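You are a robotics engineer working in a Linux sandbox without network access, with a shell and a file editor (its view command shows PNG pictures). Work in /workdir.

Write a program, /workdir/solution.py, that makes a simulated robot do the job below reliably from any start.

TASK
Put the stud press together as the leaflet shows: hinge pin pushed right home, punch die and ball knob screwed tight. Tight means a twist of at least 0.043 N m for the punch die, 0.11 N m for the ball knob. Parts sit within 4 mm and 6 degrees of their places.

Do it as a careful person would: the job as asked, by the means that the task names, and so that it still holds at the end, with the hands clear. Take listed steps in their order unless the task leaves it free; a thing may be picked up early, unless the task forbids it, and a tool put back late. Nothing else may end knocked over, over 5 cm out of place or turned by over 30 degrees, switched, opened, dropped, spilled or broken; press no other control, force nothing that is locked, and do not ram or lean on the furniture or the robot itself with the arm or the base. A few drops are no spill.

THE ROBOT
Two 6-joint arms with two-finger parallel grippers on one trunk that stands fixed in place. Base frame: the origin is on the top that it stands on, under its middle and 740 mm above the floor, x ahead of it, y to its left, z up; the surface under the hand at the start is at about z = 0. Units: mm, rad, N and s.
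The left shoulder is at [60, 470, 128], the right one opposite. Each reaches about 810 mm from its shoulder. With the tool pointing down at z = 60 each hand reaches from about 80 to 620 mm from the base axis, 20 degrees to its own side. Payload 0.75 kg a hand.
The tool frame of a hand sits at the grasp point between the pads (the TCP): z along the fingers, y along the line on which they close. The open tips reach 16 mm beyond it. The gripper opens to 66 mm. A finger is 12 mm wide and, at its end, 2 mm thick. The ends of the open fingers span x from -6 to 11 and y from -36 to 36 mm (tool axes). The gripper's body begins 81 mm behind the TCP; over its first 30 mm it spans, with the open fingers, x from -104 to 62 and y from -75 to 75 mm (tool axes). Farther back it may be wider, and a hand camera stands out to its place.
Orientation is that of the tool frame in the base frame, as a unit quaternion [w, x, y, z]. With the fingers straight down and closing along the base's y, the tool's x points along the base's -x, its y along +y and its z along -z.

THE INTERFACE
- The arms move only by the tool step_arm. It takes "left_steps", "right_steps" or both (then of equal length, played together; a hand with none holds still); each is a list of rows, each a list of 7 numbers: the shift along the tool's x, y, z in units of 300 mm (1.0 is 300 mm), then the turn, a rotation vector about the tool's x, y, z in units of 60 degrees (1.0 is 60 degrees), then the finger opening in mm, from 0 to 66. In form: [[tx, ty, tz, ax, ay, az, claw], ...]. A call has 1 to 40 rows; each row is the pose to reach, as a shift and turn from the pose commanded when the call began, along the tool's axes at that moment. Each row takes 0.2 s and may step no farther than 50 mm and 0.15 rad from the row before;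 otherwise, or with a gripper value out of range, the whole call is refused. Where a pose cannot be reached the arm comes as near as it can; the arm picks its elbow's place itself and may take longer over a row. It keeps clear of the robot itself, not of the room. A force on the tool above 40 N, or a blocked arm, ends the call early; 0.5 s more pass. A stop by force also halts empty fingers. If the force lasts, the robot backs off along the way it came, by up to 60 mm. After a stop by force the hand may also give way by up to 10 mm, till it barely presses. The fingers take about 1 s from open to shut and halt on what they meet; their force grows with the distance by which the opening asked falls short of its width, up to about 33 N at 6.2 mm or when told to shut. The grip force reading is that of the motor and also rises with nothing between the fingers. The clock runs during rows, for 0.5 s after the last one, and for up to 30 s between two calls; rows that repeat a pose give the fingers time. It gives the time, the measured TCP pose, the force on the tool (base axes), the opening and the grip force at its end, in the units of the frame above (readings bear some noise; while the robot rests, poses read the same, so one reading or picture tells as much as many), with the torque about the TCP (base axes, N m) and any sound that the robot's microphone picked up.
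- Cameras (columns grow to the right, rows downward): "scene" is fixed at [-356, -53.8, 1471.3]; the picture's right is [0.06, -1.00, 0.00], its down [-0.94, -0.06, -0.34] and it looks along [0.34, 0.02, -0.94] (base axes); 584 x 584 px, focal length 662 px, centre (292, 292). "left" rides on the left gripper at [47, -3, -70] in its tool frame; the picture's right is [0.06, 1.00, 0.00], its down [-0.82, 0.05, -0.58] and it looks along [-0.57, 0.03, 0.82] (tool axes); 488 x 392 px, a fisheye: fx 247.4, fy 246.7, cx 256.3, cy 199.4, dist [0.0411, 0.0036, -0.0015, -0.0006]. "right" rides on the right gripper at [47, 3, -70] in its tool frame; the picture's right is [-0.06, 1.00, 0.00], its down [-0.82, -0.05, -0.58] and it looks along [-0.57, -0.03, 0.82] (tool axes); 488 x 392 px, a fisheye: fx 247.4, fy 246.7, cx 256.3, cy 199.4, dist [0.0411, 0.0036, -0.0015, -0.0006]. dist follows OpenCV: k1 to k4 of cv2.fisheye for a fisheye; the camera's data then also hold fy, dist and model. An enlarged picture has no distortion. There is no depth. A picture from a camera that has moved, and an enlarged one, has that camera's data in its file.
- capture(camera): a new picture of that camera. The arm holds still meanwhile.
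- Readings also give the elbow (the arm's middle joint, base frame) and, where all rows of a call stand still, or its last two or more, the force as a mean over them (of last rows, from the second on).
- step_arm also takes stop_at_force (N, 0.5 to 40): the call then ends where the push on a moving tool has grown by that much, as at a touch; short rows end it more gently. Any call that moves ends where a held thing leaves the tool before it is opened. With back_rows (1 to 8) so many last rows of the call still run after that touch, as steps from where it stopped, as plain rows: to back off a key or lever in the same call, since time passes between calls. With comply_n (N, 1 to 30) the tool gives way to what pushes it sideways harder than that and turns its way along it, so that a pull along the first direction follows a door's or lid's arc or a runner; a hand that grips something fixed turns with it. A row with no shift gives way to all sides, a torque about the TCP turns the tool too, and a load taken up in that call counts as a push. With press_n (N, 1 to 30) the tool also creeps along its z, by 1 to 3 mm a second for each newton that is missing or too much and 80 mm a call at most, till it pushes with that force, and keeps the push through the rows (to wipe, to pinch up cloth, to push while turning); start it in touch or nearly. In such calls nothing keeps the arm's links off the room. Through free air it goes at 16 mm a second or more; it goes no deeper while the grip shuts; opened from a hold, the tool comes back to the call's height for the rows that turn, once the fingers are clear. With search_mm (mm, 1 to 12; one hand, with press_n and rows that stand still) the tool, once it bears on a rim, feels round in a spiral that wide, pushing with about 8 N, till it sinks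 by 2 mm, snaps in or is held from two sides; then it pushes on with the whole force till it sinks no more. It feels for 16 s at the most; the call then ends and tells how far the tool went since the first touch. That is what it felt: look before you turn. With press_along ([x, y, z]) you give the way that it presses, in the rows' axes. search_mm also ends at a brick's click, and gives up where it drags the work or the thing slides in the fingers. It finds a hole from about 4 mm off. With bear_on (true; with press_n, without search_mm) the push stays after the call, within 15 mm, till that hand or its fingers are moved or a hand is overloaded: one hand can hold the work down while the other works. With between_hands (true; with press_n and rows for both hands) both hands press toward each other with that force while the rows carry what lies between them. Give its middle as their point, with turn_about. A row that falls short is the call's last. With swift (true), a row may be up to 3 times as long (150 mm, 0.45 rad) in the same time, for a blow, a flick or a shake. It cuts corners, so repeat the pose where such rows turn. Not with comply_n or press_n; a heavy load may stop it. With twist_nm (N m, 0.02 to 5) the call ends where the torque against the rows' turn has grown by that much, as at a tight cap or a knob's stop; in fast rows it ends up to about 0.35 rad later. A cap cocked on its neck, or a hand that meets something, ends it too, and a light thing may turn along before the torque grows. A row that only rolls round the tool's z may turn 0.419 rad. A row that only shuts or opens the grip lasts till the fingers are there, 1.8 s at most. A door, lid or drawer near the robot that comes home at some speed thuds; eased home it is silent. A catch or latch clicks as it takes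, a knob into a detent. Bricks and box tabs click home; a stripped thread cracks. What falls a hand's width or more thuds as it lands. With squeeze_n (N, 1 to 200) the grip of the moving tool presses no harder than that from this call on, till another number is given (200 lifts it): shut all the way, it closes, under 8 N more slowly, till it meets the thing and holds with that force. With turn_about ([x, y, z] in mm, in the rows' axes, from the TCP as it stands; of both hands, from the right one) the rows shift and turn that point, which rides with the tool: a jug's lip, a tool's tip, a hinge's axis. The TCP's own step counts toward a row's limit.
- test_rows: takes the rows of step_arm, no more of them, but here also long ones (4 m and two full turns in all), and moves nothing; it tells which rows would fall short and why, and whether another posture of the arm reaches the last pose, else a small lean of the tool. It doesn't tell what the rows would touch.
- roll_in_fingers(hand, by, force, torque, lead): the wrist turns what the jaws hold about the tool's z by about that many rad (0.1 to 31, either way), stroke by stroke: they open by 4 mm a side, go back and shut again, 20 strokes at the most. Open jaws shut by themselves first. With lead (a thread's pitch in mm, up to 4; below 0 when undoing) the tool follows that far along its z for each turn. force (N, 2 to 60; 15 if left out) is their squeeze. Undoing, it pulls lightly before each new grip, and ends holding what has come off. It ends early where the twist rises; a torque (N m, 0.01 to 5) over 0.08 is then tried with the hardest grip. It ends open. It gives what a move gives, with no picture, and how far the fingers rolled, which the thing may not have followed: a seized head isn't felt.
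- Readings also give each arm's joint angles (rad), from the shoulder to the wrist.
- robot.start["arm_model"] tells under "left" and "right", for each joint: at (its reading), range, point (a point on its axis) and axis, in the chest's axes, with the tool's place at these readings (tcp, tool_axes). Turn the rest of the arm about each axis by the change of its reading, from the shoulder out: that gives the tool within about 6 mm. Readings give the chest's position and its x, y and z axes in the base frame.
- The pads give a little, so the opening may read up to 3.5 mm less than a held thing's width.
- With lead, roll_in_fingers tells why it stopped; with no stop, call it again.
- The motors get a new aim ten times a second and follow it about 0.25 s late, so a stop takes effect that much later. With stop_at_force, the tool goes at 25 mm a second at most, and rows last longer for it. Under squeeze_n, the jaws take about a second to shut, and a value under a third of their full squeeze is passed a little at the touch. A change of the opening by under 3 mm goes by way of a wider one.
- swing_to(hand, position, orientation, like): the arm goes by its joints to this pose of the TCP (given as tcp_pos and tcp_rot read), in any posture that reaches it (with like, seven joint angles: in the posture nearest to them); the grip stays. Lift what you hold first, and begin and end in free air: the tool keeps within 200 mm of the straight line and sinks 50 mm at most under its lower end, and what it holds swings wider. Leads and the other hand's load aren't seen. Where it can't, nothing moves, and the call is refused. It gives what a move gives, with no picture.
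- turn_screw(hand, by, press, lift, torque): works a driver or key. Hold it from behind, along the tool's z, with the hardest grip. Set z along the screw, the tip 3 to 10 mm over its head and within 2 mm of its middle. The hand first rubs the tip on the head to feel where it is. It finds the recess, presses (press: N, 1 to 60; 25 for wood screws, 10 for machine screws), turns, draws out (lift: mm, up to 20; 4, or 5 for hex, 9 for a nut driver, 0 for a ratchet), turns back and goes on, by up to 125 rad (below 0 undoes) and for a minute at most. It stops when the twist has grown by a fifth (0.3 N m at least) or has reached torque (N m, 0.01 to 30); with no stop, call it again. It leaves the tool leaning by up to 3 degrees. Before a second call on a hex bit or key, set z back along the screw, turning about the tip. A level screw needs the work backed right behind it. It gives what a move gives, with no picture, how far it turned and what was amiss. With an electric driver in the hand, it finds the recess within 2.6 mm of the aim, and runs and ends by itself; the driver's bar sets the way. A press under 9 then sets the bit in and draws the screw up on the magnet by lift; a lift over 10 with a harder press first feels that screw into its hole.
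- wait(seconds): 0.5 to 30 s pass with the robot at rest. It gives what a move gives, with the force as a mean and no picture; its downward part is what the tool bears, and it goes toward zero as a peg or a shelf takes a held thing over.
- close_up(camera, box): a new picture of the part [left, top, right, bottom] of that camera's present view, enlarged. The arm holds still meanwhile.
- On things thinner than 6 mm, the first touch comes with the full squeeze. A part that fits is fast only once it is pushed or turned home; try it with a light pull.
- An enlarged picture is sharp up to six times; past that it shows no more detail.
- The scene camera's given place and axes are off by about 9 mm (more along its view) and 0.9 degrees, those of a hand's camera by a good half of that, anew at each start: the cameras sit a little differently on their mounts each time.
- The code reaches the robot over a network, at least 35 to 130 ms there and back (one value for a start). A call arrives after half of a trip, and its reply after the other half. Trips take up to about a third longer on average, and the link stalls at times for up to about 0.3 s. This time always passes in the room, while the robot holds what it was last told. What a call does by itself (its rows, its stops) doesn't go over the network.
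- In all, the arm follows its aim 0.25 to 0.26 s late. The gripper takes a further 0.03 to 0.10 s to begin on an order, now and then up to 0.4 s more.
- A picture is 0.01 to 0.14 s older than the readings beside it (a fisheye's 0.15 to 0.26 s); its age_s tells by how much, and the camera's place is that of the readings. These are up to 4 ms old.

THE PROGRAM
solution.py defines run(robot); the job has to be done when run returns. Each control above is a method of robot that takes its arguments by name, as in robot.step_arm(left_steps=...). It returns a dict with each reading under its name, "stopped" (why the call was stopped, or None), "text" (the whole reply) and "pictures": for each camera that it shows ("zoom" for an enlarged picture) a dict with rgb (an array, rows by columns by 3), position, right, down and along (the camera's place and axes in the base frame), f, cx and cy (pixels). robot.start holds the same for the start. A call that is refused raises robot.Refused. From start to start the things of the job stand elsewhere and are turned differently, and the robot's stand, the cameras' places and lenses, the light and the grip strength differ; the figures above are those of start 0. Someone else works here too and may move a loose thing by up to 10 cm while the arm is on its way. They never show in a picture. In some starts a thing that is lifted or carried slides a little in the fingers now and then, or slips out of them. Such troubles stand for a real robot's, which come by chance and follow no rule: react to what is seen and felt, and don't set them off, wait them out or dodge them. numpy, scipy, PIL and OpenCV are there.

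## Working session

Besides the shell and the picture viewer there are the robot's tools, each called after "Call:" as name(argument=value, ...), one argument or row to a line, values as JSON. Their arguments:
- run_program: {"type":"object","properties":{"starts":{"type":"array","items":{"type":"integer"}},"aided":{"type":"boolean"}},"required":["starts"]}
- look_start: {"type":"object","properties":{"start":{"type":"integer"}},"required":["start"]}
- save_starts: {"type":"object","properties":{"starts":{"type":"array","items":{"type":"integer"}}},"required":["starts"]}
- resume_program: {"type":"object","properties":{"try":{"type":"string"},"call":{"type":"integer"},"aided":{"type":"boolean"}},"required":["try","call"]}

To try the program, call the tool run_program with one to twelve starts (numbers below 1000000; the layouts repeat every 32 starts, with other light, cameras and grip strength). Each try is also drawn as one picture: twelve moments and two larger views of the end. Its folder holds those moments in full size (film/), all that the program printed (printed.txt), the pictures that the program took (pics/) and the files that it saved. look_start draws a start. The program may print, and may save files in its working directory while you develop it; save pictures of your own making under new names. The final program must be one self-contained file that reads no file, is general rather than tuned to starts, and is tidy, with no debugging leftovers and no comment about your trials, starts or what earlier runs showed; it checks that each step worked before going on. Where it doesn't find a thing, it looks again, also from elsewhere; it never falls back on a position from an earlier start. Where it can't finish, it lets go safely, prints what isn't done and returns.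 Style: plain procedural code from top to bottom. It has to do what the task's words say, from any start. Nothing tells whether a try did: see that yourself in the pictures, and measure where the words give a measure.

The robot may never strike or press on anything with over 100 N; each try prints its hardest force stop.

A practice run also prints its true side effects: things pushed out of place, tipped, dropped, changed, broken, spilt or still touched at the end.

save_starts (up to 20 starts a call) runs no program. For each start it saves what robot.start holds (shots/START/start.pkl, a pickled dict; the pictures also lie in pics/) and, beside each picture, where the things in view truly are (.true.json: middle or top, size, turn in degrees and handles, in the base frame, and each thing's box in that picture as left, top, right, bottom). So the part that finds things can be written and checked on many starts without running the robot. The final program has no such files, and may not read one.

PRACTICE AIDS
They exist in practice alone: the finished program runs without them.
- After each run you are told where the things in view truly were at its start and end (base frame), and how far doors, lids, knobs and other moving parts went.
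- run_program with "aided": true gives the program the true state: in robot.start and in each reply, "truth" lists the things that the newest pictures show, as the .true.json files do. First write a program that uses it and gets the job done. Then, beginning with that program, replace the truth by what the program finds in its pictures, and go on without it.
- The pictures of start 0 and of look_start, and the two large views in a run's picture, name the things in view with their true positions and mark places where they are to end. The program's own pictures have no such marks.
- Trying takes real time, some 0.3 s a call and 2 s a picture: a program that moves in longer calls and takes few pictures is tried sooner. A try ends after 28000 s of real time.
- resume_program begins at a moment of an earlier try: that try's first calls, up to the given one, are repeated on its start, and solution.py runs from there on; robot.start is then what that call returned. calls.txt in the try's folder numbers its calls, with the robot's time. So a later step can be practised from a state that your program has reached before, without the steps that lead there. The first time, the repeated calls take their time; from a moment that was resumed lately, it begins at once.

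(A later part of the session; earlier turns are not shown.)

```bash
cd /workdir && cat src/a_*.py src/b_*.py src/c_*.py src/d_*.py
```

```text
"""Puts the stud press together: cup die, spring, ram, punch die, lever, hinge pin, ball knob.

Lengths are in mm, angles in rad, poses are 4 x 4 matrices in the base frame.
"""
from contextlib import suppress
from types import SimpleNamespace

import cv2
import numpy as np
from scipy.spatial.transform import Rotation

HANDS = ("left", "right")
EX, EY, EZ = np.eye(3)
DEG = np.pi / 180


# ---------------------------------------------------------------- poses

def unit(v):
    v = np.asarray(v, float)
    return v / np.maximum(np.linalg.norm(v, axis=-1, keepdims=True), 1e-12)


def norm(v):
    return np.linalg.norm(v, axis=-1)


def wrap(angle):
    return (angle + np.pi) % (2 * np.pi) - np.pi


def heading(angle):
    return np.stack([np.cos(angle), np.sin(angle), 0 * np.asarray(angle, float)], -1)


def azimuth(v):
    return np.arctan2(v[..., 1], v[..., 0])


def rotation(vector):
    return cv2.Rodrigues(np.array(vector, float))[0]


def rotvec(R):
    return Rotation.from_matrix(R[..., :3, :3]).as_rotvec()


def pose(R=np.eye(3), p=(0, 0, 0)):
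    T = np.zeros(np.broadcast_shapes(np.shape(R)[:-2], np.shape(p)[:-1]) + (4, 4))
    T[..., :3, :3], T[..., :3, 3], T[..., 3, 3] = R, p, 1
    return T


def shift(x, y, z):
    return pose(p=np.stack(np.broadcast_arrays(x, y, z), -1))


def turn(axis, angle):
    """The turn, or an array of turns, about a unit axis through the origin."""
    K, angle = np.cross(np.eye(3), axis), np.asarray(angle, float)[..., None, None]
    return pose(np.eye(3) + np.sin(angle) * K + (1 - np.cos(angle)) * (K @ K))


SPINS = turn(EZ, np.arange(0, 360, 10) * DEG)


def standing(x, y, z=0.0, yaw=0.0):
    return shift(x, y, z) @ turn(EZ, yaw)


def aimed(z, x, p=(0, 0, 0)):
    """The pose at p with this z axis, and its x axis as near to x as can be."""
    z = unit(z)
    y = unit(np.cross(z, x))
    return pose(np.stack(np.broadcast_arrays(np.cross(y, z), y, z), -1), p)


def inv(T):
    R = np.swapaxes(T[..., :3, :3], -1, -2)
    return pose(R, -(R @ T[..., :3, 3:])[..., 0])


def apply(T, points):
    """The points, given in the axes of T (or of each T), in the outer axes."""
    moved = np.asarray(points, float) @ np.swapaxes(T[..., :3, :3], -1, -2)
    return moved + (T[..., None, :3, 3] if T.ndim > 2 and np.ndim(points) > 1 else T[..., :3, 3])


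def nudge(T, d):
    """T shifted by d[:3] and turned by d[3:] about its own origin, in the outer axes."""
    return pose(rotation(d[3:]) @ T[:3, :3], T[:3, 3] + d[:3])


def offset(A, B):
    """The nudge that takes pose A to pose B."""
    return np.concatenate([B[..., :3, 3] - A[..., :3, 3], rotvec(B @ inv(A))], -1)


def between(A, B, share):
    return nudge(A, offset(A, B) * share)


def angle_between(a, b):
    return np.arccos(np.clip(np.dot(unit(a), unit(b)), -1, 1))


def carry(arm):
    """Maps a nudge at one point to the nudge of a point that lies this far from it."""
    M = np.eye(6)
    M[:3, 3:] = np.cross(np.eye(3), arm).T
    return M


# ---------------------------------------------------------------- the arms and their errors

SHOULDER = {"left": np.array([60.0, 470.0, 128.0]), "right": np.array([60.0, -470.0, 128.0])}
JOINT_SIGN = {"left": np.array([-1, 1, 1, -1, 1, -1.0]), "right": np.ones(6)}
UPPER_ARM, FOREARM, HAND_LENGTH, CRANK = 305.9, 299.9, 199.8, 0.1961
JOINT_LOW = np.array([-2.4, -1.7, 0.55, -2.95, 0.2, -2.95])
JOINT_HIGH = np.array([2.4, 1.15, 2.95, 2.95, 2.12, 2.95])
STIFFNESS = np.array([65.0, 265.0, 227.0, 32.0, 55.0, 10.4])  # N m / rad
WRIST_FRICTION = 0.09  # N m

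# From shoulder to TCP: (turns or slides, axis, joint, fixed value, how far off it may be).
CHAIN = [(0, 0, None, 0, 1.0), (0, 1, None, 0, 1.0), (0, 2, None, 0, 1.0),
         (1, 0, None, 0, 0.003), (1, 1, None, 0, 0.003), (1, 2, 0, 0, 0.03),
         (1, 0, None, 0, 0.002), (1, 1, 1, CRANK, 0.02), (0, 2, None, UPPER_ARM, 1.0),
         (1, 0, None, 0, 0.002), (1, 1, 2, -CRANK, 0.02), (0, 2, None, FOREARM, 1.0),
         (1, 2, 3, 0, 0.05), (1, 0, None, 0, 0.002), (1, 1, 4, 0, 0.04),
         (1, 0, None, 0, 0.002), (1, 2, 5, 0, 0.05), (0, 2, None, HAND_LENGTH, 0.3)]
JOINT_LINKS = [i for i, link in enumerate(CHAIN) if link[2] is not None]
MOUNT_DOUBT = [5.0] * 3 + [0.008] * 3
ARM_DOUBT = np.array([link[4] for link in CHAIN] + MOUNT_DOUBT)


def chain_pose(hand, q, errors):
    """The TCP at motor angles q, and its nudge for a unit of each error."""
    R, p = np.eye(3), SHOULDER[hand]
    axes, points = [], []
    for (turns, axis, joint, value, _), error in zip(CHAIN, errors):
        value = value + error + (0 if joint is None else q[joint])
        axes.append(R[:, axis])
        points.append(p)
        if turns:
            R = R @ rotation(np.eye(3)[axis] * value)
        else:
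            p = p + R[:, axis] * value
    axes = np.array(axes)
    turning = np.array([[link[0]] for link in CHAIN])
    moves = np.where(turning, np.cross(axes, p - np.array(points)), axes)
    return pose(R, p), np.hstack([moves, axes * turning]).T


def arm_points(hand, q):
    """Elbow, wrist and TCP pose of the ideal arm, for one posture or an array of them."""
    q = np.moveaxis(q, -1, 0)
    T = turn(EZ, q[0])
    elbow = SHOULDER[hand] + (T @ turn(EY, q[1] + CRANK))[..., :3, 2] * UPPER_ARM
    T = T @ turn(EY, q[1] + q[2])
    wrist = elbow + T[..., :3, 2] * FOREARM
    T = T @ turn(EZ, q[3]) @ turn(EY, q[4]) @ turn(EZ, q[5])
    return elbow, wrist, pose(T[..., :3, :3], wrist + T[..., :3, 2] * HAND_LENGTH)


def ideal_pose(hand, q):
    return arm_points(hand, q)[2]


def ideal_joints(hand, T):
    """The ideal arm's angles for T, with the elbow up; a straight arm where T is too far."""
    d = T[..., :3, 3] - HAND_LENGTH * T[..., :3, 2] - SHOULDER[hand]
    far = np.clip(norm(d), 30, UPPER_ARM + FOREARM - 0.01)
    rise = np.arctan2(norm(d[..., :2]), d[..., 2])
    upper = rise - np.arccos((UPPER_ARM ** 2 + far ** 2 - FOREARM ** 2) / (2 * UPPER_ARM * far))
    fore = rise + np.arccos((FOREARM ** 2 + far ** 2 - UPPER_ARM ** 2) / (2 * FOREARM * far))
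    M = turn(EY, -fore) @ turn(EZ, -azimuth(d)) @ T
    return np.stack([azimuth(d), upper - CRANK, fore - upper + CRANK,
                     np.arctan2(M[..., 1, 2], M[..., 0, 2]), np.arccos(np.clip(M[..., 2, 2], -1, 1)),
                     np.arctan2(M[..., 2, 1], -M[..., 2, 0])], -1)


def joint_room(hand, q):
    """How far each posture is from the ends of the joints' ranges and from above the shoulder."""
    wrist = arm_points(hand, q)[1] - SHOULDER[hand]
    out = np.sum(wrist * heading(q[..., 0]), -1)
    return np.minimum(np.minimum(q - JOINT_LOW, JOINT_HIGH - q).min(-1), (out - 110) / 300)


arms = {hand: SimpleNamespace(errors=np.zeros(len(ARM_DOUBT)), play=np.zeros(6), drag=np.full(6, 0.9),
                              opening=66.0, held=None, way_out=None, greens=[]) for hand in HANDS}


def tool_pose(hand, q=None):
    """Where the TCP truly is, by what is known of the arm's errors."""
    return chain_pose(hand, arms[hand].q if q is None else q, arms[hand].errors)[0]


def rough_joints(hand, T):
    """Motor angles for T, or an array of poses, to about a millimetre."""
    return ideal_joints(hand, T) - arms[hand].errors[JOINT_LINKS]


def exact_joints(hand, T):
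    q = rough_joints(hand, T)
    for _ in range(2):
        reached, rates = chain_pose(hand, q, arms[hand].errors)
        q = q + np.clip(np.linalg.lstsq(rates[:, JOINT_LINKS], offset(reached, T), rcond=1e-6)[0], -0.1, 0.1)
    return q


def motor_angles(hand, reply):
    """The motor angles that agree best with the rounded readings of joints and TCP."""
    q = np.delete(reply[hand + "_joint angles"], 2) * JOINT_SIGN[hand]
    read = pose(Rotation.from_quat(np.roll(reply[hand + "_tcp_rot"], -1)).as_matrix(), reply[hand + "_tcp_pos"])
    reached, rates = chain_pose(hand, q, np.zeros(len(CHAIN)))
    weight = 1 / np.array([0.1] * 3 + [6e-4] * 3 + [3e-4] * 6)
    A, b = np.vstack([rates[:, JOINT_LINKS], np.eye(6)]), np.append(offset(reached, read), np.zeros(6))
    return q + np.linalg.lstsq(A * weight[:, None], b * weight, rcond=None)[0]


# ---------------------------------------------------------------- shapes

def arc(x, y, radius, start=0.0, end=360.0, step=10.0):
    angles = np.linspace(start, end, max(2, int(round(abs(end - start) / step)) + 1)) * DEG
    points = np.stack([x + radius * np.cos(angles), y + radius * np.sin(angles)], 1)
    return points[:-1] if end - start == 360 else points


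def prism(outline, low, high, T=np.eye(4), bevel=0.0):
    """An outline in the xy plane of T, drawn out along its z; `bevel` rounds its edges."""
    corners = np.vstack(outline).astype(float)
    ahead = np.roll(corners, -1, 0)
    if np.sum(corners[:, 0] * ahead[:, 1] - corners[:, 1] * ahead[:, 0]) < 0:
        corners = corners[::-1]
    along = unit(np.roll(corners, -1, 0) - corners)
    out = np.stack([along[:, 1], -along[:, 0]], 1)
    before = np.roll(out, 1, 0)
    corners = corners - bevel * (out + before) / (1 + np.sum(out * before, 1))[:, None]
    box = np.array([[*corners.min(0) - bevel, low], [*corners.max(0) + bevel, high]])
    return dict(corners=corners, out=out, low=low + bevel, high=high - bevel, T=T, bevel=bevel, box=box)


def rod(radius, low, high, T=np.eye(4), bevel=0.0):
    return dict(prism([arc(0, 0, radius * 1.0013)], low, high, T, bevel), radius=radius - bevel)


def block(low, high, T=np.eye(4), bevel=0.0):
    outline = [(low[0], low[1]), (high[0], low[1]), (high[0], high[1]), (low[0], high[1])]
    return dict(prism(outline, low[2], high[2], T, bevel), square=True)


def shape(solids, spacing, rings=(), **traits):
    """Solids together with points on their edges: place, direction, both faces' normals, bevel.

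    `rings` are circles on its faces, such as the mouths of holes: a radius and a pose each.
    """
    rows = []
    for solid in solids:
        a, out = solid["corners"], np.pad(solid["out"], ((0, 0), (0, 1)))
        low, high, edges = solid["low"], solid["high"], []
        for i in range(len(a)):
            b = a[(i + 1) % len(a)]
            edges.append(([*a[i], low], [*b, low], out[i], -EZ))
            edges.append(([*a[i], high], [*b, high], out[i], EZ))
            if np.cross(out[i - 1], out[i])[2] > 0:
                edges.append(([*a[i], low], [*a[i], high], out[i - 1], out[i]))
        R = solid["T"][:3, :3]
        for start, end, one, other in edges:
            start, end = apply(solid["T"], [start, end])
            count = max(1, int(round(norm(end - start) / spacing)))
            rows += [[*(start + (end - start) * (k + 0.5) / count), *unit(end - start),
                      *R @ one, *R @ other, solid["bevel"]] for k in range(count)]
    marks = []
    for radius, T in rings:
        spokes = T @ turn(EZ, np.linspace(0, 2 * np.pi, int(7 * radius / spacing) + 8, endpoint=False))
        marks += [[*apply(S, radius * EX), *S[:3, 1], *S[:3, 2], *-S[:3, 0]] for S in spokes]
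    edges = np.array(rows)
    low, high = edges[:, :3].min(0) - edges[0, 12], edges[:, :3].max(0) + edges[0, 12]
    return dict(solids=solids, edges=edges, marks=np.reshape(marks, (-1, 12)), middle=(low + high) / 2,
                radius=norm(high - low) / 2, **traits)


def ray_depth(solids, eye, targets):
    """How far each line from the eye runs before it meets a solid; its target lies at 1."""
    depth = np.full(len(targets), 1e6)
    for solid in solids:
        back = inv(solid["T"])
        o = apply(back, eye)
        d = apply(back, targets) - o
        d[np.abs(d) < 1e-9] = 1e-9
        ends = (solid["box"] - o)[:, None] / d
        i = np.flatnonzero(np.maximum(ends.min(0).max(1), 0) < np.minimum(ends.max(0).min(1), depth))
        if not len(i):
            continue
        ends = np.array([[solid["low"] - o[2]], [solid["high"] - o[2]]]) / d[i, 2]
        first, last, d = np.maximum(ends.min(0), 0), ends.max(0), d[i, :2]
        square = np.sum(d * d, 1)
        if "radius" in solid:
            nearest = -(d @ o[:2]) / square
            half = nearest ** 2 - (o[:2] @ o[:2] - solid["radius"] ** 2) / square
            first = np.maximum(first, nearest - np.sqrt(np.abs(half)))
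            last = np.where(half > 0, np.minimum(last, nearest + np.sqrt(np.abs(half))), -1)
        else:
            a = solid["corners"] - o[:2]
            side, along = d[:, :1] * a[:, 1] - d[:, 1:] * a[:, 0], d @ a.T / square[:, None]
            side2, along2 = np.roll(side, -1, 1), np.roll(along, -1, 1)
            crosses = (side > 0) != (side2 > 0)
            t = along + (along2 - along) * side / np.where(crosses, side - side2, 1)
            t = np.where(crosses & (t > first[:, None]), t, np.inf)
            first = np.where(np.isfinite(t).sum(1) % 2, first, t.min(1))
        depth[i] = np.minimum(depth[i], np.where(first < last, first, 1e6))
    return depth


def contour(model, eye):
    """Points of the model's outline as seen from the eye, their direction and outward normal.

    For a model that asks for `inner`, also its creases and the outlines in front of its other parts.
    """
    edges, marks, inner = model["edges"], model["marks"], model.get("inner", False)
    sight = eye - edges[:, :3]
    one, other = np.sum(edges[:, 6:9] * sight, 1) > 0, np.sum(edges[:, 9:12] * sight, 1) > 0
    rim = one != other
    keep = rim | (inner & one & other & (np.sum(edges[:, 6:9] * edges[:, 9:12], 1) < 0.5))
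    edges, sight, rim = edges[keep], sight[keep], rim[keep]
    middle = unit(edges[:, 6:9] + edges[:, 9:12])
    out = unit(np.cross(edges[:, 3:6], sight))
    out *= np.where(np.sum(out * middle, 1) < 0, -1, 1)[:, None]
    lift = np.where(rim[:, None], out, middle)
    points = edges[:, :3] + lift * edges[:, 12:]
    if inner:
        free = ray_depth(model["solids"], eye, points + 0.4 * lift) > 1
    else:
        beyond = np.vstack([points + 0.4 * lift, points + 2.0 * lift])
        free = ray_depth(model["solids"], eye, beyond).reshape(2, -1).min(0) > 1e5
    points, along, out = points[free], edges[free, 3:6], out[free]
    marks = marks[np.sum(unit(eye - marks[:, :3]) * marks[:, 6:9], 1) > 0.25]
    if len(marks):
        marks = marks[ray_depth(model["solids"], eye, marks[:, :3] + 1.5 * marks[:, 6:9]) > 1]
        inward = unit(np.cross(marks[:, 3:6], eye - marks[:, :3]))
        inward *= np.sign(np.sum(inward * marks[:, 9:], 1))[:, None]
        return np.vstack([points, marks[:, :3]]), np.vstack([along, marks[:, 3:6]]), np.vstack([out, inward])
    return points, along, out


def placed(solids, T):
    return [dict(solid, T=T @ solid["T"]) for solid in solids]


def distance_to(solids, points, far=1e3):
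    """Each point's distance from the nearest solid, up to `far`; negative inside."""
    best = np.full(len(points), float(far))
    for solid in solids:
        low, high = solid["box"]
        middle = apply(solid["T"], (low + high) / 2)
        extent = np.abs(solid["T"][:3, :3]) @ (high - low) / 2 + far
        i = np.flatnonzero(np.abs(points[:, 2] - middle[2]) < extent[2])
        i = i[np.all(np.abs(points[i, :2] - middle[:2]) < extent[:2], 1)]
        if not len(i):
            continue
        p = apply(inv(solid["T"]), points[i])
        if "radius" in solid:
            side = norm(p[:, :2]) - solid["radius"]
        elif "square" in solid:
            over = np.abs(p[:, :2] - (low + high)[:2] / 2) - (high - low)[:2] / 2 + solid["bevel"]
            side = norm(np.maximum(over, 0)) + np.minimum(over.max(1), 0)
        else:
            a = solid["corners"]
            run, d = np.roll(a, -1, 0) - a, p[:, None, :2] - a
            t = np.clip(np.sum(d * run, 2) / np.sum(run * run, 1), 0, 1)
            side = norm(d - t[..., None] * run).min(1)
            crosses = (d[..., 1] < 0) != (d[..., 1] < run[:, 1])
            left = (run[:, 0] * d[..., 1] - run[:, 1] * d[..., 0]) * run[:, 1] > 0
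            side = np.where(np.sum(crosses & left, 1) % 2, -side, side)
        cap = np.maximum(solid["low"] - p[:, 2], p[:, 2] - solid["high"])
        gap = np.hypot(np.maximum(side, 0), np.maximum(cap, 0)) + np.minimum(np.maximum(side, cap), 0)
        best[i] = np.minimum(best[i], gap - solid["bevel"])
    return best


# ---------------------------------------------------------------- pictures

TABLE_GREEN = np.array([79.0, 100.0, 82.0])


def project(view, X):
    """Array coordinates of points given in the camera's axes."""
    lens = view["lens"]
    if lens.get("model") == "fisheye":
        r = np.hypot(X[..., 0], X[..., 1]) + 1e-9
        t, k = np.arctan2(r, X[..., 2]), lens["dist"]
        s = t * (1 + t ** 2 * (k[0] + t ** 2 * (k[1] + t ** 2 * (k[2] + t ** 2 * k[3])))) / r
        s = np.where(t < 1.35, s, 1e3)
    else:
        s = 1 / np.maximum(X[..., 2], 1e-3)
    return np.stack([lens["cx"] - 0.5 + lens["f"] * s * X[..., 0],
                     lens["cy"] - 0.5 + lens.get("fy", lens["f"]) * s * X[..., 1]], -1)


def pixel_rays(view, uv):
    """Directions, in the camera's axes, of array coordinates."""
    lens, uv = view["lens"], np.asarray(uv, float)
    x = (uv[..., 0] + 0.5 - lens["cx"]) / lens["f"]
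    y = (uv[..., 1] + 0.5 - lens["cy"]) / lens.get("fy", lens["f"])
    if lens.get("model") != "fisheye":
        return unit(np.stack([x, y, np.ones_like(x)], -1))
    bent, k = np.hypot(x, y) + 1e-12, lens["dist"]
    t = bent
    for _ in range(6):
        t = bent / (1 + t ** 2 * (k[0] + t ** 2 * (k[1] + t ** 2 * (k[2] + t ** 2 * k[3]))))
    return np.stack([x / bent * np.sin(t), y / bent * np.sin(t), np.cos(t)], -1)


def in_picture(view, uv, margin=3):
    rows, columns = view["rgb"].shape[:2]
    inside = np.all((uv > margin) & (uv < [columns - 1 - margin, rows - 1 - margin]), -1)
    if view["lens"].get("model") == "fisheye":
        inside &= norm(uv - [view["lens"]["cx"], view["lens"]["cy"]]) < 262 - margin
    return inside


def sample(image, uv):
    flat = np.clip(uv, -9, 9999).reshape(-1, 2).astype(np.float32)
    padded = np.pad(flat, ((0, -len(flat) % 1024 + 1024), (0, 0))).reshape(-1, 1024, 2)
    values = cv2.remap(image, padded, None, cv2.INTER_LINEAR, borderMode=cv2.BORDER_REPLICATE)
    return values.reshape(-1, *image.shape[2:])[:len(flat)].reshape(uv.shape[:-1] + image.shape[2:])


def ramp(x, low, high):
    return np.clip((x - low) / (high - low), 0, 1)


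def balanced(rgb, greens):
    """The picture without its camera's colour cast; `greens` collects how that camera shows the table."""
    rgb = cv2.GaussianBlur(np.asarray(rgb, np.float32), (0, 0), 0.6)
    c = rgb[::3, ::3].reshape(-1, 3)
    c = c[(c[:, 1] > 1.08 * np.maximum(c[:, 0], c[:, 2])) & (c[:, 1] > 35)]
    if len(c) > 1500:
        greens.append(np.median(c, 0))
    return rgb * np.float32(TABLE_GREEN / np.median(greens or [TABLE_GREEN], 0))


def blue(c):
    r, g, b = np.moveaxis(c, -1, 0)
    return ramp((b - r) / (b + r + 20), 0.04, 0.17) * ramp((b - g) / (b + g + 20), -0.025, 0.055)


def white(c):
    return ramp(c.min(-1), 95, 125) * ramp(c.min(-1) / (c.max(-1) + 1), 0.7, 0.8)


def red(c):
    return ramp((c[..., 0] - c[..., 1]) / (c[..., 0] + c[..., 1] + 15), 0.2, 0.4)


def brass(c):
    r, g, b = np.moveaxis(c, -1, 0)
    return ramp((g - b) / (g + b + 10), 0.27, 0.42) * ramp(r / (g + 1), 0.75, 0.95)


def grey(c):
    r, g, b = np.moveaxis(c, -1, 0)
    return ramp((2 * g - r - b) / (g + 15), 0.24, 0.12) * ramp(np.abs(r - b) / (r + b + 30), 0.22, 0.12)


def dark(c):
    return grey(c) * ramp(c[..., 1], 140, 105)


def shiny(c):
    return ramp(c[..., 1], 100, 150) * ramp(c[..., 2] / (c[..., 0] + 1), 0.45, 0.7) * ramp(c[..., 0] / (c[..., 1] + 1), 0.8, 0.9)


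def find_edges(view, uv, normal, reach, tint):
    """Looks along each normal for an edge: its distance in pixels and how sure it is.

    With a tint, the edge must lead from that colour to another; else any contrast will do.
    """
    steps = np.arange(-reach - 3, reach + 3.1, 0.5)
    along = np.stack([-normal[:, 1], normal[:, 0]], 1)[:, None]
    line = uv[:, None] + steps[:, None] * normal[:, None]
    sides = [sample(view["rgb"], line + k * along) for k in (-1.2, 0, 1.2)]
    colour = sum(sides) / 3
    slope = norm(colour[:, 7:-5] - colour[:, 5:-7])
    askew = norm(sides[0] - sides[2])[:, 6:-6] / 2.4
    level = colour.mean(2)[:, 6:-6] + 30
    score = ramp(slope / level, 0.015, 0.2) * ramp(askew / (slope + 1e-3), 0.9, 0.4)
    if tint:
        share = tint(colour)
        score = np.sqrt(score) * np.maximum(share[:, 2:-10] - share[:, 10:-2], 0)
    peak = (slope >= np.roll(slope, 1, 1)) & (slope > np.roll(slope, -1, 1))
    peak[:, [0, -1]] = False
    score = score * peak * in_picture(view, line[:, 6:-6])
    steps, rows = steps[6:-6], np.arange(len(uv))
    strength = slope / (slope.max(1, keepdims=True) + 1e-6)
    best = np.argmax(score * (0.5 + strength) * np.exp(-0.7 * (steps / reach) ** 2), 1).clip(1, len(steps) - 2)
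    a, b, c = slope[rows, best - 1], slope[rows, best], slope[rows, best + 1]
    return steps[best] + 0.25 * np.clip((a - c) / np.minimum(a - 2 * b + c, -1e-6), -1, 1), score[rows, best]


def edge_terms(view, camera, model, T, reach, screens=()):
    """How the model at T misses the picture's edges: pixels, their rate per nudge of T, sureness."""
    eye = camera[:3, 3]
    points, along, out = contour(model, apply(inv(T), eye))
    points, along, out = apply(T, points), along @ T[:3, :3].T, out @ T[:3, :3].T
    back = inv(camera)
    uv = project(view, apply(back, points))
    keep = in_picture(view, uv) & (ray_depth(screens, eye, points) > 0.99)
    points, along, out, uv = points[keep], along[keep], out[keep], uv[keep]
    if not len(points):
        return np.zeros(0), np.zeros((0, 6)), np.zeros(0), uv
    run = project(view, apply(back, points + 0.1 * along)) - uv
    step = (project(view, apply(back, points + 0.1 * out)) - uv) / 0.1
    normal = unit(np.stack([-run[:, 1], run[:, 0]], 1))
    gain = np.sum(normal * step, 1)
    normal *= np.sign(gain)[:, None]
    miss, sure = find_edges(view, uv, normal, reach, model.get("tint"))
    rate = np.abs(gain)[:, None] * np.hstack([out, np.cross(points - T[:3, 3], out)])
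    return miss, rate, sure, uv + normal * miss[:, None]


def pixels_per_mm(view, camera, point):
    return view["lens"]["f"] / norm(point - camera[:3, 3])


def fit_edges(views, cameras, screens, model, T, doubt, reaches, slack=0.01, guess=None):
    """Moves the model from T onto the edges in the views; `doubt` is the covariance of the guess (T by default).

    Edges are sought within each of the `reaches` (mm) in turn; each camera may be off by `slack` mm.
    Returns the pose, the information that the edges gave and the share of the outline found.
    """
    count, guess = len(views), T if guess is None else guess
    belief = np.diag([0] * 6 + [slack ** -2] * 3 * count)
    belief[:6, :6] = np.linalg.inv(doubt)
    own = np.zeros((count, 3))
    for reach in reaches:
        rows = []
        for k, (view, camera) in enumerate(zip(views, cameras)):
            scale = pixels_per_mm(view, camera, apply(T, model["middle"]))
            pixels = int(np.clip(reach * scale, 2, 24) + 0.5)
            miss, rate, sure, _ = edge_terms(view, camera, model, shift(*own[k]) @ T, pixels, screens[k])
            noise = max(0.5, pixels / 6, 0.12 * scale)
            rate = np.hstack([rate, np.kron(np.eye(count)[k], rate[:, :3])])
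            trust = sure * min(1.0, 40 / max(1, sure.sum()))
            rows.append(np.column_stack([miss / noise, sure, trust, rate / noise]))
        rows = np.vstack(rows)
        miss, sure, trust, rate = *rows.T[:3], rows[:, 3:]
        pull, step = belief @ np.append(offset(T, guess), -own), np.zeros(len(belief))
        for width in (2.5, 1.5, 1.0, 1.0):
            weight = trust / (1 + ((miss - rate @ step) / width) ** 2) ** 1.5
            known = (rate * weight[:, None]).T @ rate + belief
            step = np.linalg.solve(known, rate.T @ (weight * miss) + pull)
        T, own = nudge(T, step[:6]), own + step[6:].reshape(-1, 3)
    gained = known[:6, :6] - belief[:6, :6] - known[:6, 6:] @ np.linalg.solve(known[6:, 6:], known[6:, :6])
    found = (sure > 0.15) & (np.abs(miss - rate @ step) < 2.4)
    return T, gained, found.sum() / max(len(miss), 12)


def edge_layers(rgb, spread, heed=1.0):
    """For twelve directions of the normal, how clear an edge lies within `spread` pixels."""
    level = np.log(rgb + 25)
    gx, gy = cv2.Sobel(level, -1, 1, 0, scale=0.125), cv2.Sobel(level, -1, 0, 1, scale=0.125)
    c, s = (gx * gx - gy * gy) @ np.ones(3, np.float32), (gx * gy) @ np.full(3, 2, np.float32)
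    power = np.hypot(c, s) + 1e-6
    strength = heed * np.sqrt(ramp(np.sqrt(power), 0.02, 0.16)) / power ** 3
    disc = cv2.getStructuringElement(cv2.MORPH_ELLIPSE, (2 * spread + 1,) * 2)
    layers = []
    for x, y, _ in heading(np.arange(12) * np.pi / 6).tolist():
        agreeing = np.maximum(c * x + s * y, 0)
        layer = cv2.dilate(strength * agreeing * agreeing * agreeing, disc)
        layers.append(cv2.blur(layer, (spread // 2 * 2 + 1,) * 2))
    return np.array(layers) - 0.7 * np.mean(layers, 0)


def layer_of(normal):
    return np.round(azimuth(normal) * 12 / np.pi).astype(int) % 12
```

```bash
cd /workdir && cat src/e_*.py src/f_*.py
```

```text
# ---------------------------------------------------------------- the things and the room

# The frame's axes: x to its front, y to its left, z up the ram's axis from the table.
SIDEWAYS = aimed(-EY, EX)
ANVIL_TOP, HEAD_BOTTOM, HEAD_TOP = 35.1, 99.9, 149.7
HINGE = np.array([-53.6, 0.0, 198.3])
FRAME_MIDDLE = shift(-35, 0, 0)
CHEEK = [(-38, 148), arc(HINGE[0], HINGE[2], 12.9, 3, 177, 15), (-69.4, 148)]
FRAME = [prism([arc(37, 34, 18, 0, 90, 15), arc(-107, 34, 18, 90, 180, 15), arc(-107, -34, 18, 180, 270, 15),
                arc(37, -34, 18, 270, 360, 15)], 1.8, 15.4, bevel=2),
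         prism([(-119.2, 12), (-48.9, 12), (-72, 35.8), (-74, 43.8), arc(-58, 92.1, 16, 180, 100, 20), (-16.3, 114),
                (-16.3, 149.4), arc(-81, 119.4, 30, 90, 175, 17)], -15.1, 15.1, SIDEWAYS, 1),
         rod(18.8, HEAD_BOTTOM, HEAD_TOP, bevel=0.6),
         prism(CHEEK, 5.4, 15.3, SIDEWAYS, 0.5), prism(CHEEK, -15.3, -5.4, SIDEWAYS, 0.5)]
FRAME_OUTLINE = shape(FRAME, 4, tint=blue)
FRAME_HOLES = [(5.4, shift(0, 0, ANVIL_TOP)), (8.4, shift(0, 0, HEAD_TOP)), (8.4, aimed(-EZ, EX, HEAD_BOTTOM * EZ))]
FRAME_HOLES += [(4.1, aimed(side * EY, EX, HINGE + side * 15.3 * EY)) for side in (-1, 1)]

# A round part's z is its axis, with the end that is low or goes in first at 0; the knob's 0 is its middle.
# Its `colours` each reach up to a height on that axis.
# The lever's origin is its eye; its x points to the bend and its y to the side to which it bends.
STUD = aimed(heading(30 * DEG), EZ, (186.3, 62.7, 0))
LEVER = [arc(0, 0, 10.1, 90, 270, 15), (80.8, -10), (189.8, 56.6), (182.8, 68.8), (75.1, 10)]


def tray(x, y):
    """The floor and the rim of a tray with these half sizes."""
    rims = [((-x, -y), (4.5 - x, y)), ((x - 4.5, -y), (x, y)), ((-x, -y), (x, 4.5 - y)), ((-x, y - 4.5), (x, y))]
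    return [block((-x, -y, 0), (x, y, 6))] + [block((*a, 0), (*b, 11)) for a, b in rims]


MODELS = {
    "frame": shape(FRAME + [rod(17.8, 15, ANVIL_TOP)], 2.5, FRAME_HOLES, inner=True),
    "cup": shape([rod(5, 0, 16, bevel=1.2), rod(11, 15, 28.8, bevel=0.8)], 1.5, inner=True, colours=[(brass, 99)]),
    "spring": shape([rod(11.1, 0, 30, bevel=1.2)], 1.5, [(8.8, shift(0, 0, 28.8)), (8.8, aimed(-EZ, EX, 1.2 * EZ))],
                    colours=[(grey, 99)]),
    "ram": shape([rod(8, 0, 88.5, bevel=0.8), rod(13.6, 87.7, 95.8, bevel=0.6)], 2, inner=True, colours=[(grey, 99)]),
    "punch": shape([rod(2.95, 1.2, 10, bevel=0.3), rod(2.1, 0.5, 2), rod(7.55, 9, 28.2, bevel=0.2), rod(5.8, 20, 30.2)], 1.2,
                   inner=True, colours=[(brass, 99)]),
    "pin": shape([rod(3.9, 0, 41, bevel=2), rod(7.85, 38.6, 56.2, bevel=0.6)], 1.5, inner=True,
                 colours=[(shiny, 38), (dark, 99)]),
    "knob": shape([rod(16.45, -16.45, 16.45, bevel=16.44)], 2, colours=[(red, 99)]),
    "lever": shape([prism(LEVER, -5, 5), rod(3.85, -1, 11, STUD, 1)], 3,
                   [(4.2, shift(0, 0, 5)), (4.2, aimed(-EZ, EX, -5 * EZ))], inner=True, colours=[(grey, 99)]),
    "die tray": shape(tray(112.5, 80) + [block((-40, -60, 6), (80, 60, 46)), block((-95, -20, 6), (-65, 20, 14)),
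                                        rod(7.5, 46, 58, shift(-15, -35, 0), 0.8)], 5,
                      [(8.4, shift(55, 35, 46)), (4.4, shift(55, -35, 46)), (7.9, shift(-80, 0, 14))], inner=True),
    "lever tray": shape(tray(140, 95) + [block((x - 5, -62, 6), (x + 5, 62, 18)) for x in (-50, 80)]
                        + [rod(3, 6, 18, shift(-92, 55, 0))], 6, inner=True),
    "leaflet": shape([prism([(0, 0), (193, 0), (147, 267), (140, 267)], -210, 210, SIDEWAYS)], 5,
                     tint=white),
}

TABLE = [block((-900, -1200, -300), (1200, 1200, 0))]
ROOM = [block((-900, 600, 0), (1200, 1200, 1500)), block((660, -1200, 0), (1200, 1200, 1500)),
        rod(48, 0, 130), rod(38, 0, 1500), block((-120, -34, 0), (0, 34, 1500))]
ROOM += [rod(radius, 0, height, standing(*SHOULDER[hand][:2])) for hand in HANDS
         for radius, height in ((112, 25), (70, 170))]

# Until they are found, these things count as filling all the room that they may take.
UNSEEN = {"frame": [block((40, -150, 0), (350, 170, 215))], "die tray": [block((-100, 0, 0), (350, 420, 105))],
          "lever tray": [block((-100, -400, 0), (350, 0, 45))],
          "leaflet": [prism([(285, 0), (600, 0), (600, 270), (430, 270)], -360, 360, SIDEWAYS)]}

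# Where each part belongs, in the frame's axes and in the leaflet's order. The lever rests on the ram.
LEVER_PLACE = shift(*HINGE) @ SIDEWAYS @ turn(EZ, -1.1 * DEG)
PLACES = {"cup": shift(0, 0, ANVIL_TOP - 15), "spring": shift(0, 0, HEAD_TOP), "ram": shift(0, 0, 92),
          "punch": aimed(-EZ, EX, 100.5 * EZ), "lever": LEVER_PLACE, "pin": aimed(EY, EX, HINGE - 23.3 * EY),
          "knob": LEVER_PLACE @ STUD @ shift(0, 0, 15)}

# The poses of the things that are known, the last poses of those that have gone, and the parts on the frame.
world, mislaid, mounted = {}, {}, []


def note_frame(T):
    """Notes the frame's pose, and with it those of the parts on it."""
    world.update({name: T @ PLACES[name] for name in mounted}, frame=T)


def place_of(name):
    return world["frame"] @ PLACES[name]


def forget(name):
    """Notes that a thing is no longer where it was."""
    if name in world:
        mislaid[name] = world.pop(name)
    if name in mounted:
        mounted.remove(name)


def obstacles(skip=(), unseen=True):
    """The solids of the room and of the things on the table."""
    solids = ROOM + TABLE * ("table" not in skip)
    solids += [solid for name in UNSEEN if unseen and name not in world for solid in UNSEEN[name]]
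    return solids + [solid for name, T in world.items() if name not in skip for solid in placed(MODELS[name]["solids"], T)]


# How far the middle of the fingers lies beside the TCP.
PAD_X = 2.5


def hand_limbs(opening):
    """The hand as tapered rods in the tool's axes: two ends and two radii each."""
    limbs = [((x, -62, -80), (x, 62, -80), 15, 15) for x in (-8, 8)]
    limbs += [((0, -42, -108), (0, 42, -108), 27, 27), ((0, 0, -125), (0, 0, -200), 36, 42),
              ((25, 0, -89), (51, 0, -87), 7, 14), ((-42, 0, -128), (-84, 0, -122), 18, 31)]
    for side in (-1, 1):
        tip, root = side * (opening / 2 + 1.2), side * (opening / 2 + 17)
        limbs += [((PAD_X + 3.8 * x, tip, 14), (PAD_X + 17 * x, root, -55), 2, 10) for x in (-1, 0, 1)]
    return limbs


def hand_balls(opening):
    balls = []
    for a, b, ra, rb in hand_limbs(opening):
        count = int(norm(np.subtract(a, b)) / (0.6 * (ra + rb))) + 2
        balls.append(np.linspace((*a, ra), (*b, rb), count))
    return np.vstack(balls)


def finger_solids(gap):
    """The two fingers, a little enlarged, in the tool's axes."""
    return [block((-6.5 - 0.28 * up, gap / 2 - 0.5, 17 - up), (6.5 + 0.28 * up, gap / 2 + 3 + 0.4 * up, 25 - up), T)
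            for up in (8, 16, 24, 32, 40, 48, 56, 64, 72, 80) for T in standing(PAD_X, 0, 0, np.array([0, np.pi]))]


def limb_solid(a, b, radius):
    T = aimed(np.subtract(b, a), (0.3, 0.5, 0.7), a)
    return rod(radius, -radius, norm(np.subtract(b, a)) + radius, T, radius - 0.1)


def arm_solids(hand, skip=()):
    """The arm where it stands, with what it holds."""
    arm = arms[hand]
    elbow, wrist, T = arm_points(hand, arm.q + arm.errors[JOINT_LINKS])
    solids = [limb_solid(a, b, (ra + 2 * rb) / 3) for a, b, ra, rb in hand_limbs(arm.gap)]
    if arm.held and arm.held not in skip:
        solids += placed(MODELS[arm.held]["solids"], arm.grip)
    return placed(solids, T) + [limb_solid(SHOULDER[hand], elbow, 42), limb_solid(elbow, wrist, 42)]


def other(hand):
    return HANDS[1 - HANDS.index(hand)]


def surroundings(hand, skip=()):
    return obstacles(skip) + ([] if other(hand) in skip else arm_solids(other(hand), skip))


def clearance(hand, q, solids, opening=None, load=None):
    """How far the arm keeps from the solids in each posture, up to 30 mm.

    `load` is the name of a held thing and its pose in the tool's axes.
    """
    elbow, wrist, T = arm_points(hand, np.atleast_2d(q) + arms[hand].errors[JOINT_LINKS])
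    balls = hand_balls(arms[hand].opening if opening is None else opening)
    if load:
        rim = MODELS[load[0]]["edges"][:, :3]
        balls = np.vstack([balls, np.pad(apply(load[1], rim[::len(rim) // 60 + 1]), ((0, 0), (0, 1)))])
    share = np.linspace(0, 1, 8)[:, None]
    links = [elbow[:, None] + (wrist - elbow)[:, None] * share,
             elbow[:, None] + (SHOULDER[hand] - elbow)[:, None] * share[1:4]]
    points = np.concatenate([apply(T, balls[:, :3])] + links, 1)
    radii = np.append(balls[:, 3], [42.0] * 11)
    gaps = np.zeros(points.shape[:2])
    for group, far in ((radii <= 10, 40), (radii > 10, 72)):
        gaps[:, group] = distance_to(solids, points[:, group].reshape(-1, 3), far).reshape(len(T), -1)
    return np.minimum((gaps - radii).min(1), 30)


# ---------------------------------------------------------------- moving

class Setback(Exception):
    """A step did not work out."""


link = SimpleNamespace(robot=None, dice=np.random.default_rng(0))


def take_readings(reply):
    for hand, arm in arms.items():
        arm.q = motor_angles(hand, reply)
        arm.goal = getattr(arm, "goal", arm.q)
        arm.gap, arm.squeeze = reply[hand + "_finger_gap"], reply[hand + "_finger_force"]
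        arm.force, arm.torque = np.array(reply[hand + "_contact_force"]), np.array(reply[hand + "_torque"])
    return reply


def send(hand, rows, **options):
    """Moves one arm, and makes sure that both hands still have what they held."""
    reply = take_readings(link.robot.step_arm(**{hand + "_steps": rows}, **options))
    for side, arm in arms.items():
        told = side == hand and "left the tool" in (reply["stopped"] or "")
        if arm.held and (told or arm.gap < arm.width - 5):
            name, arm.held = arm.held, None
            arms[hand].goal, arm.goal = arms[hand].q, arm.q
            mislaid[name] = tool_pose(side) @ arm.grip
            raise Setback(f"the {name} slipped out of the {side} hand")
    return reply


def give(hand, q):
    """How far each joint sags under the arm's weight, and half the width of the band in which friction holds it."""
    elbow, wrist, T = arm_points(hand, q)
    fore, tool = unit(wrist - elbow), T[:3, 2]
    wrist_loads = -np.cross([fore, unit(np.cross(fore, tool)), tool], 6.4 * tool - 1.6 * T[:3, 0])[:, 2]
    elbow, wrist, tip = (np.array([elbow, wrist, T[:3, 3]]) - SHOULDER[hand]) @ heading(q[0]) / 1000
    upper, lower = 0.7 * elbow + 1.2 * wrist + 0.5 * tip, 1.2 * wrist + 0.5 * tip - 1.7 * elbow
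    sag = np.array([0, 24 * upper, 20 * lower, *wrist_loads])
    band = np.array([5.0, 3.0 + 10 * abs(upper), 4.8 + 6 * abs(lower), 3.0, 2.6, 5.0])
    return sag / 1000, band * arms[hand].drag / 1000


def motor_aim(hand, q, play):
    """What the motors must be told, to stand at q with their friction taken up by so much."""
    sag, band = give(hand, q)
    return q - sag + play * band


def rows_between(start, poses, opening):
    steps = inv(start) @ poses
    return np.column_stack([steps[:, :3, 3] / 300, rotvec(steps) / (60 * DEG), [opening] * len(steps)]).tolist()


def drive(hand, path, opening=None, rest=0, lean=False, **options):
    """Leads the motors through the postures of `path`, one a row, making up for each joint's sag and friction.

    The path counts from where the arm stands; with `lean`, from where it was last sent,
    so that a push on something stays on.
    """
    arm = arms[hand]
    arm.opening = float(np.clip(arm.opening if opening is None else opening, 0, 66))
    if not lean:
        arm.play = np.clip(arm.play + 0.6 * (arm.goal - arm.q) / give(hand, arm.q)[1], -1, 1)
        arm.goal = arm.q
    aims, play, path = [motor_aim(hand, arm.goal, arm.play)], arm.play, list(path) or [arm.goal]
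    for q in path + path[-1:] * rest:
        play, arm.goal = np.clip(play + (q - arm.goal) / 5e-4, -1, 1), q
        aim = motor_aim(hand, q, play)
        step = offset(ideal_pose(hand, aims[-1]), ideal_pose(hand, aim))
        aims += list(np.linspace(aims[-1], aim, int(max(norm(step[:3]) / 46, norm(step[3:]) / 0.138)) + 2)[1:])
    arm.play, arm.swing, poses = play, play - arm.play, ideal_pose(hand, np.array(aims))
    for first in range(0, len(poses) - 1, 40):
        reply = send(hand, rows_between(poses[first], poses[first + 1:first + 41], arm.opening), **options)
        if reply["stopped"]:
            arm.goal, arm.play = arm.q, np.zeros(6)
            break
    return reply


def pushing(hand, T, force, point):
    """The posture to aim at, so that the soft arm has its tool at T and pushes with this force (N) at this point."""
    q = exact_joints(hand, T)
    rates = carry(point - T[:3, 3]) @ chain_pose(hand, q, arms[hand].errors)[1][:, JOINT_LINKS]
    return q + force @ rates[:3] / 1000 / STIFFNESS


def load_of(hand):
    return (arms[hand].held, arms[hand].grip) if arms[hand].held else None


def paced(hand, corners, solids):
    """Rows along straight lines in joint space that start and end gently and pass the solids slowly."""
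    fine = np.vstack([corners[:1]] + [np.linspace(a, b, 41)[1:] for a, b in zip(corners, corners[1:])])
    poses = ideal_pose(hand, fine)
    steps = offset(poses[:-1], poses[1:])
    cost = np.max([norm(steps[:, :3]) / 38, norm(steps[:, 3:]) / 0.115, np.abs(np.diff(fine, axis=0)).max(1) / 0.17], 0)
    cost *= 1 + 2 * ramp(clearance(hand, fine[1:], solids, load=load_of(hand)), 30, 12)
    done = np.append(0, np.cumsum(cost + 1e-9))
    count = int(done[-1] + 2.2)
    speed = np.minimum(np.minimum(np.arange(count) + 1, count - np.arange(count)) / 2.5, 1)
    marks = np.cumsum(speed) / speed.sum() * done[-1]
    return np.stack([np.interp(marks, done, column) for column in fine.T], 1)


def side_step(hand, q):
    """A random posture near q, mostly higher up or drawn back."""
    dice, T = link.dice, ideal_pose(hand, q)
    kind, size = dice.integers(5), dice.uniform(0.3, 1.5)
    if kind == 0:
        return ideal_joints(hand, moved(back(T, 50 * size), z=dice.uniform(0, 30)))
    if kind == 1:
        return ideal_joints(hand, moved(T, *size * dice.normal((0, 0, 60), 30)))
    if kind == 2:
        return q + size * dice.normal((0, -0.15, 0, 0, 0, 0), 0.04)
    if kind == 3:
        return q + size * dice.normal((0, -0.1, 0, 0, 0, 0), (0.12, 0.12, 0.15, 0.3, 0.3, 0.5))
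    return q + (dice.uniform(JOINT_LOW, JOINT_HIGH) - q) * 0.3 * size


def find_route(hand, start, end, solids):
    """Corners of a way through joint space that keeps clear of the solids, or None."""
    room = min(joint_room(hand, start), 0) - 0.03
    ends = clearance(hand, [start, end], solids, load=load_of(hand))
    scale, margin = np.array([600, 600, 500, 220, 220, 110]), 22

    def free(a, b):
        q = np.linspace(a, b, int(norm((b - a) * scale) / 16) + 2)
        need = [gap - 2 + 0.004 * margin * np.maximum(norm((q - tip) * scale) - 25, 0) for gap, tip in zip(ends, (start, end))]
        need = np.minimum(np.minimum(*need), margin)
        return np.all(joint_room(hand, q) > room) and all(
            np.all(clearance(hand, q[part], solids, load=load_of(hand)) > need[part])
            for part in (slice(None, None, -4), slice(None)))

    if free(start, end):
        return [start, end]
    trees = [[[start]], [[end]]]
    for count in range(900):
        margin = 22 - count / 75
        grown, facing = trees[count % 2], trees[1 - count % 2]
        base = grown[link.dice.integers(len(grown))]
        q = side_step(hand, base[-1])
        if free(base[-1], q):
            grown.append(base + [q])
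            for branch in sorted(facing, key=lambda way: norm((way[-1] - q) * scale))[:2]:
                if free(q, branch[-1]):
                    route = grown[-1] + branch[::-1]
                    route = route[::-1] if count % 2 else route
                    for i in range(len(route) - 2, 0, -1):
                        if free(route[i - 1], route[i + 1]):
                            del route[i]
                    return route
    return None


def go_to_best(hand, poses, cost, skip=(), opening=None, rest=0):
    """Travels through free air to the cheapest pose that there is a way to, and tells which it was."""
    solids = surroundings(hand, skip)
    arms[hand].opening = arms[hand].opening if opening is None else opening
    for i in np.argsort(cost)[:5]:
        route = np.isfinite(cost[i]) and find_route(hand, arms[hand].q, exact_joints(hand, poses[i]), solids)
        if route:
            reply = drive(hand, paced(hand, np.array(route), solids), rest=rest)
            if reply["stopped"]:
                raise Setback(f"the {hand} arm was stopped on its way: {reply['stopped']}")
            return i
    raise Setback(f"the {hand} arm has no free way")


def travel(hand, target, **options):
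    go_to_best(hand, [target], [0], **options)


def line(hand, start, end, step, pivot=np.eye(4)):
    """Postures in which a point of the tool goes straight from one pose to another."""
    a, b = start @ pivot, end @ pivot
    d = offset(a, b)
    count = int(max(norm(d[:3]) / step, norm(d[3:]) / min(0.1, step / 150))) + 1
    return [exact_joints(hand, between(a, b, (k + 1) / count) @ inv(pivot)) for k in range(count)]


def slide(hand, target, step=10.0, lean=False, pivot=np.eye(4), **options):
    """Goes straight to a pose, by so many mm a row."""
    start = tool_pose(hand, arms[hand].goal if lean else None)
    return drive(hand, line(hand, start, target, step, pivot), lean=lean, **options)


def settle(hand, target, within=0.8, tries=6, weights=(1, 1, 1), pivot=np.eye(4)):
    """Corrects the arm until a point of the tool rests at the target, leaving alone the joints that are right.

    From how far a joint falls short where it turns back, its friction is learnt.
    """
    arm = arms[hand]
    aim = exact_joints(hand, target)
    for left in range(tries, -1, -1):
        reached, rates = chain_pose(hand, arm.q, arm.errors)
        miss = offset(reached @ pivot, target @ pivot)
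        there = norm(miss[:3] * weights) < within and norm(miss[3:]) < 0.012 * max(within, 1)
        if there or not left:
            return there
        rates = carry(reached[:3, :3] @ pivot[:3, 3]) @ rates[:, JOINT_LINKS] * np.append(weights, [60] * 3)[:, None]
        moving = np.abs(aim - arm.q) * norm(rates.T) > np.array([2.0, 2.0, 1.6, 0, 0, 0]) * within
        step = np.zeros(6)
        step[moving] = np.linalg.lstsq(rates[:, moving], rates @ (aim - arm.q), rcond=0.05)[0]
        step[np.abs(step) * norm(rates.T) < 0.3 * within] = 0
        drive(hand, np.linspace(arm.q, arm.q + np.clip(step, -0.06, 0.06), 3)[1:])
        short = np.clip((arm.goal - arm.q) / give(hand, arm.q)[1], -1, 1)
        arm.drag = np.clip(arm.drag * (1 + 0.12 * arm.swing * short), 0.5, 1.4)


def set_fingers(hand, opening, lean=False, **options):
    return drive(hand, [], opening, rest=2, lean=lean, **options)


def roll(hand, angle, step=0.4, **options):
    """Turns the wrist alone, by so many rad a row."""
    arm, count = arms[hand], int(abs(angle) / step) + 1
    rows = [[0, 0, 0, 0, 0, angle * (k + 1) / count / (60 * DEG), arm.opening] for k in range(count)]
    reply = send(hand, rows, **options)
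    arm.goal = arm.q if reply["stopped"] else arm.goal + angle * np.eye(6)[5]
    arm.play[5] = 0
    return reply


def moved(T, x=0.0, y=0.0, z=0.0):
    """T shifted along the base's axes."""
    return shift(x, y, z) @ T


def back(T, distance):
    """T drawn back along its own z."""
    return T @ shift(0, 0, -distance)


def posture_cost(hand, q):
    """Grows toward the ends of the joints' ranges, a straight wrist and a stretched arm."""
    room = joint_room(hand, q)
    cost = 12 * ramp(room, 0.35, 0) ** 2 + 6 * ramp(q[..., 4], 0.7, 0.2) + 4 * ramp(q[..., 2], 1.2, 0.5)
    return np.where(room > 0, cost + 0.4 * np.abs(q[..., 3]) + 0.2 * np.abs(q[..., 5]), np.inf)


def rate_poses(hand, poses, solids, opening=None, load=None, want=15.0, need=2.0):
    """The cost of each row of poses that the arm has to pass in turn; infinite where it cannot."""
    q = rough_joints(hand, poses)
    cost = posture_cost(hand, q).max(1)
    cost[np.abs(np.diff(q, axis=1)).max((1, 2), initial=0) > 1.5] = np.inf
    cost[back(poses, HAND_LENGTH)[..., 2, 3].min(1) < 70] = np.inf
    gap = np.full(len(q), 30.0)
    for k in range(q.shape[1]):
        i = np.flatnonzero(np.isfinite(cost) & (gap > need))
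        if len(i):
            gap[i] = np.minimum(gap[i], clearance(hand, q[i, k], solids, opening, load))
    return np.where(gap > need, cost + 20 * ramp(gap, want, need) ** 2, np.inf)


def circle(hand, tool, axis, radius):
    """Leads the tool once round a small circle about the axis, and back to its middle."""
    spokes = (aimed(axis, (0.3, 0.5, 0.7)) @ SPINS[::3])[:, :3, 0]
    path = [exact_joints(hand, moved(tool, *radius * spoke)) for spoke in [*spokes, spokes[0], np.zeros(3)]]
    drive(hand, path, lean=True)


def park(hand):
    side = np.sign(SHOULDER[hand][1])
    spot_ = aimed(-EZ, -heading(-0.5 * side), (270, 360 * side, 300))
    if norm((spot_ - tool_pose(hand))[:3, 3]) > 25:
        travel(hand, spot_)


def park_both():
    for hand in HANDS:
        park(hand)


def nearer_hand(point):
    return min(HANDS, key=lambda hand: norm(SHOULDER[hand] - point))
```

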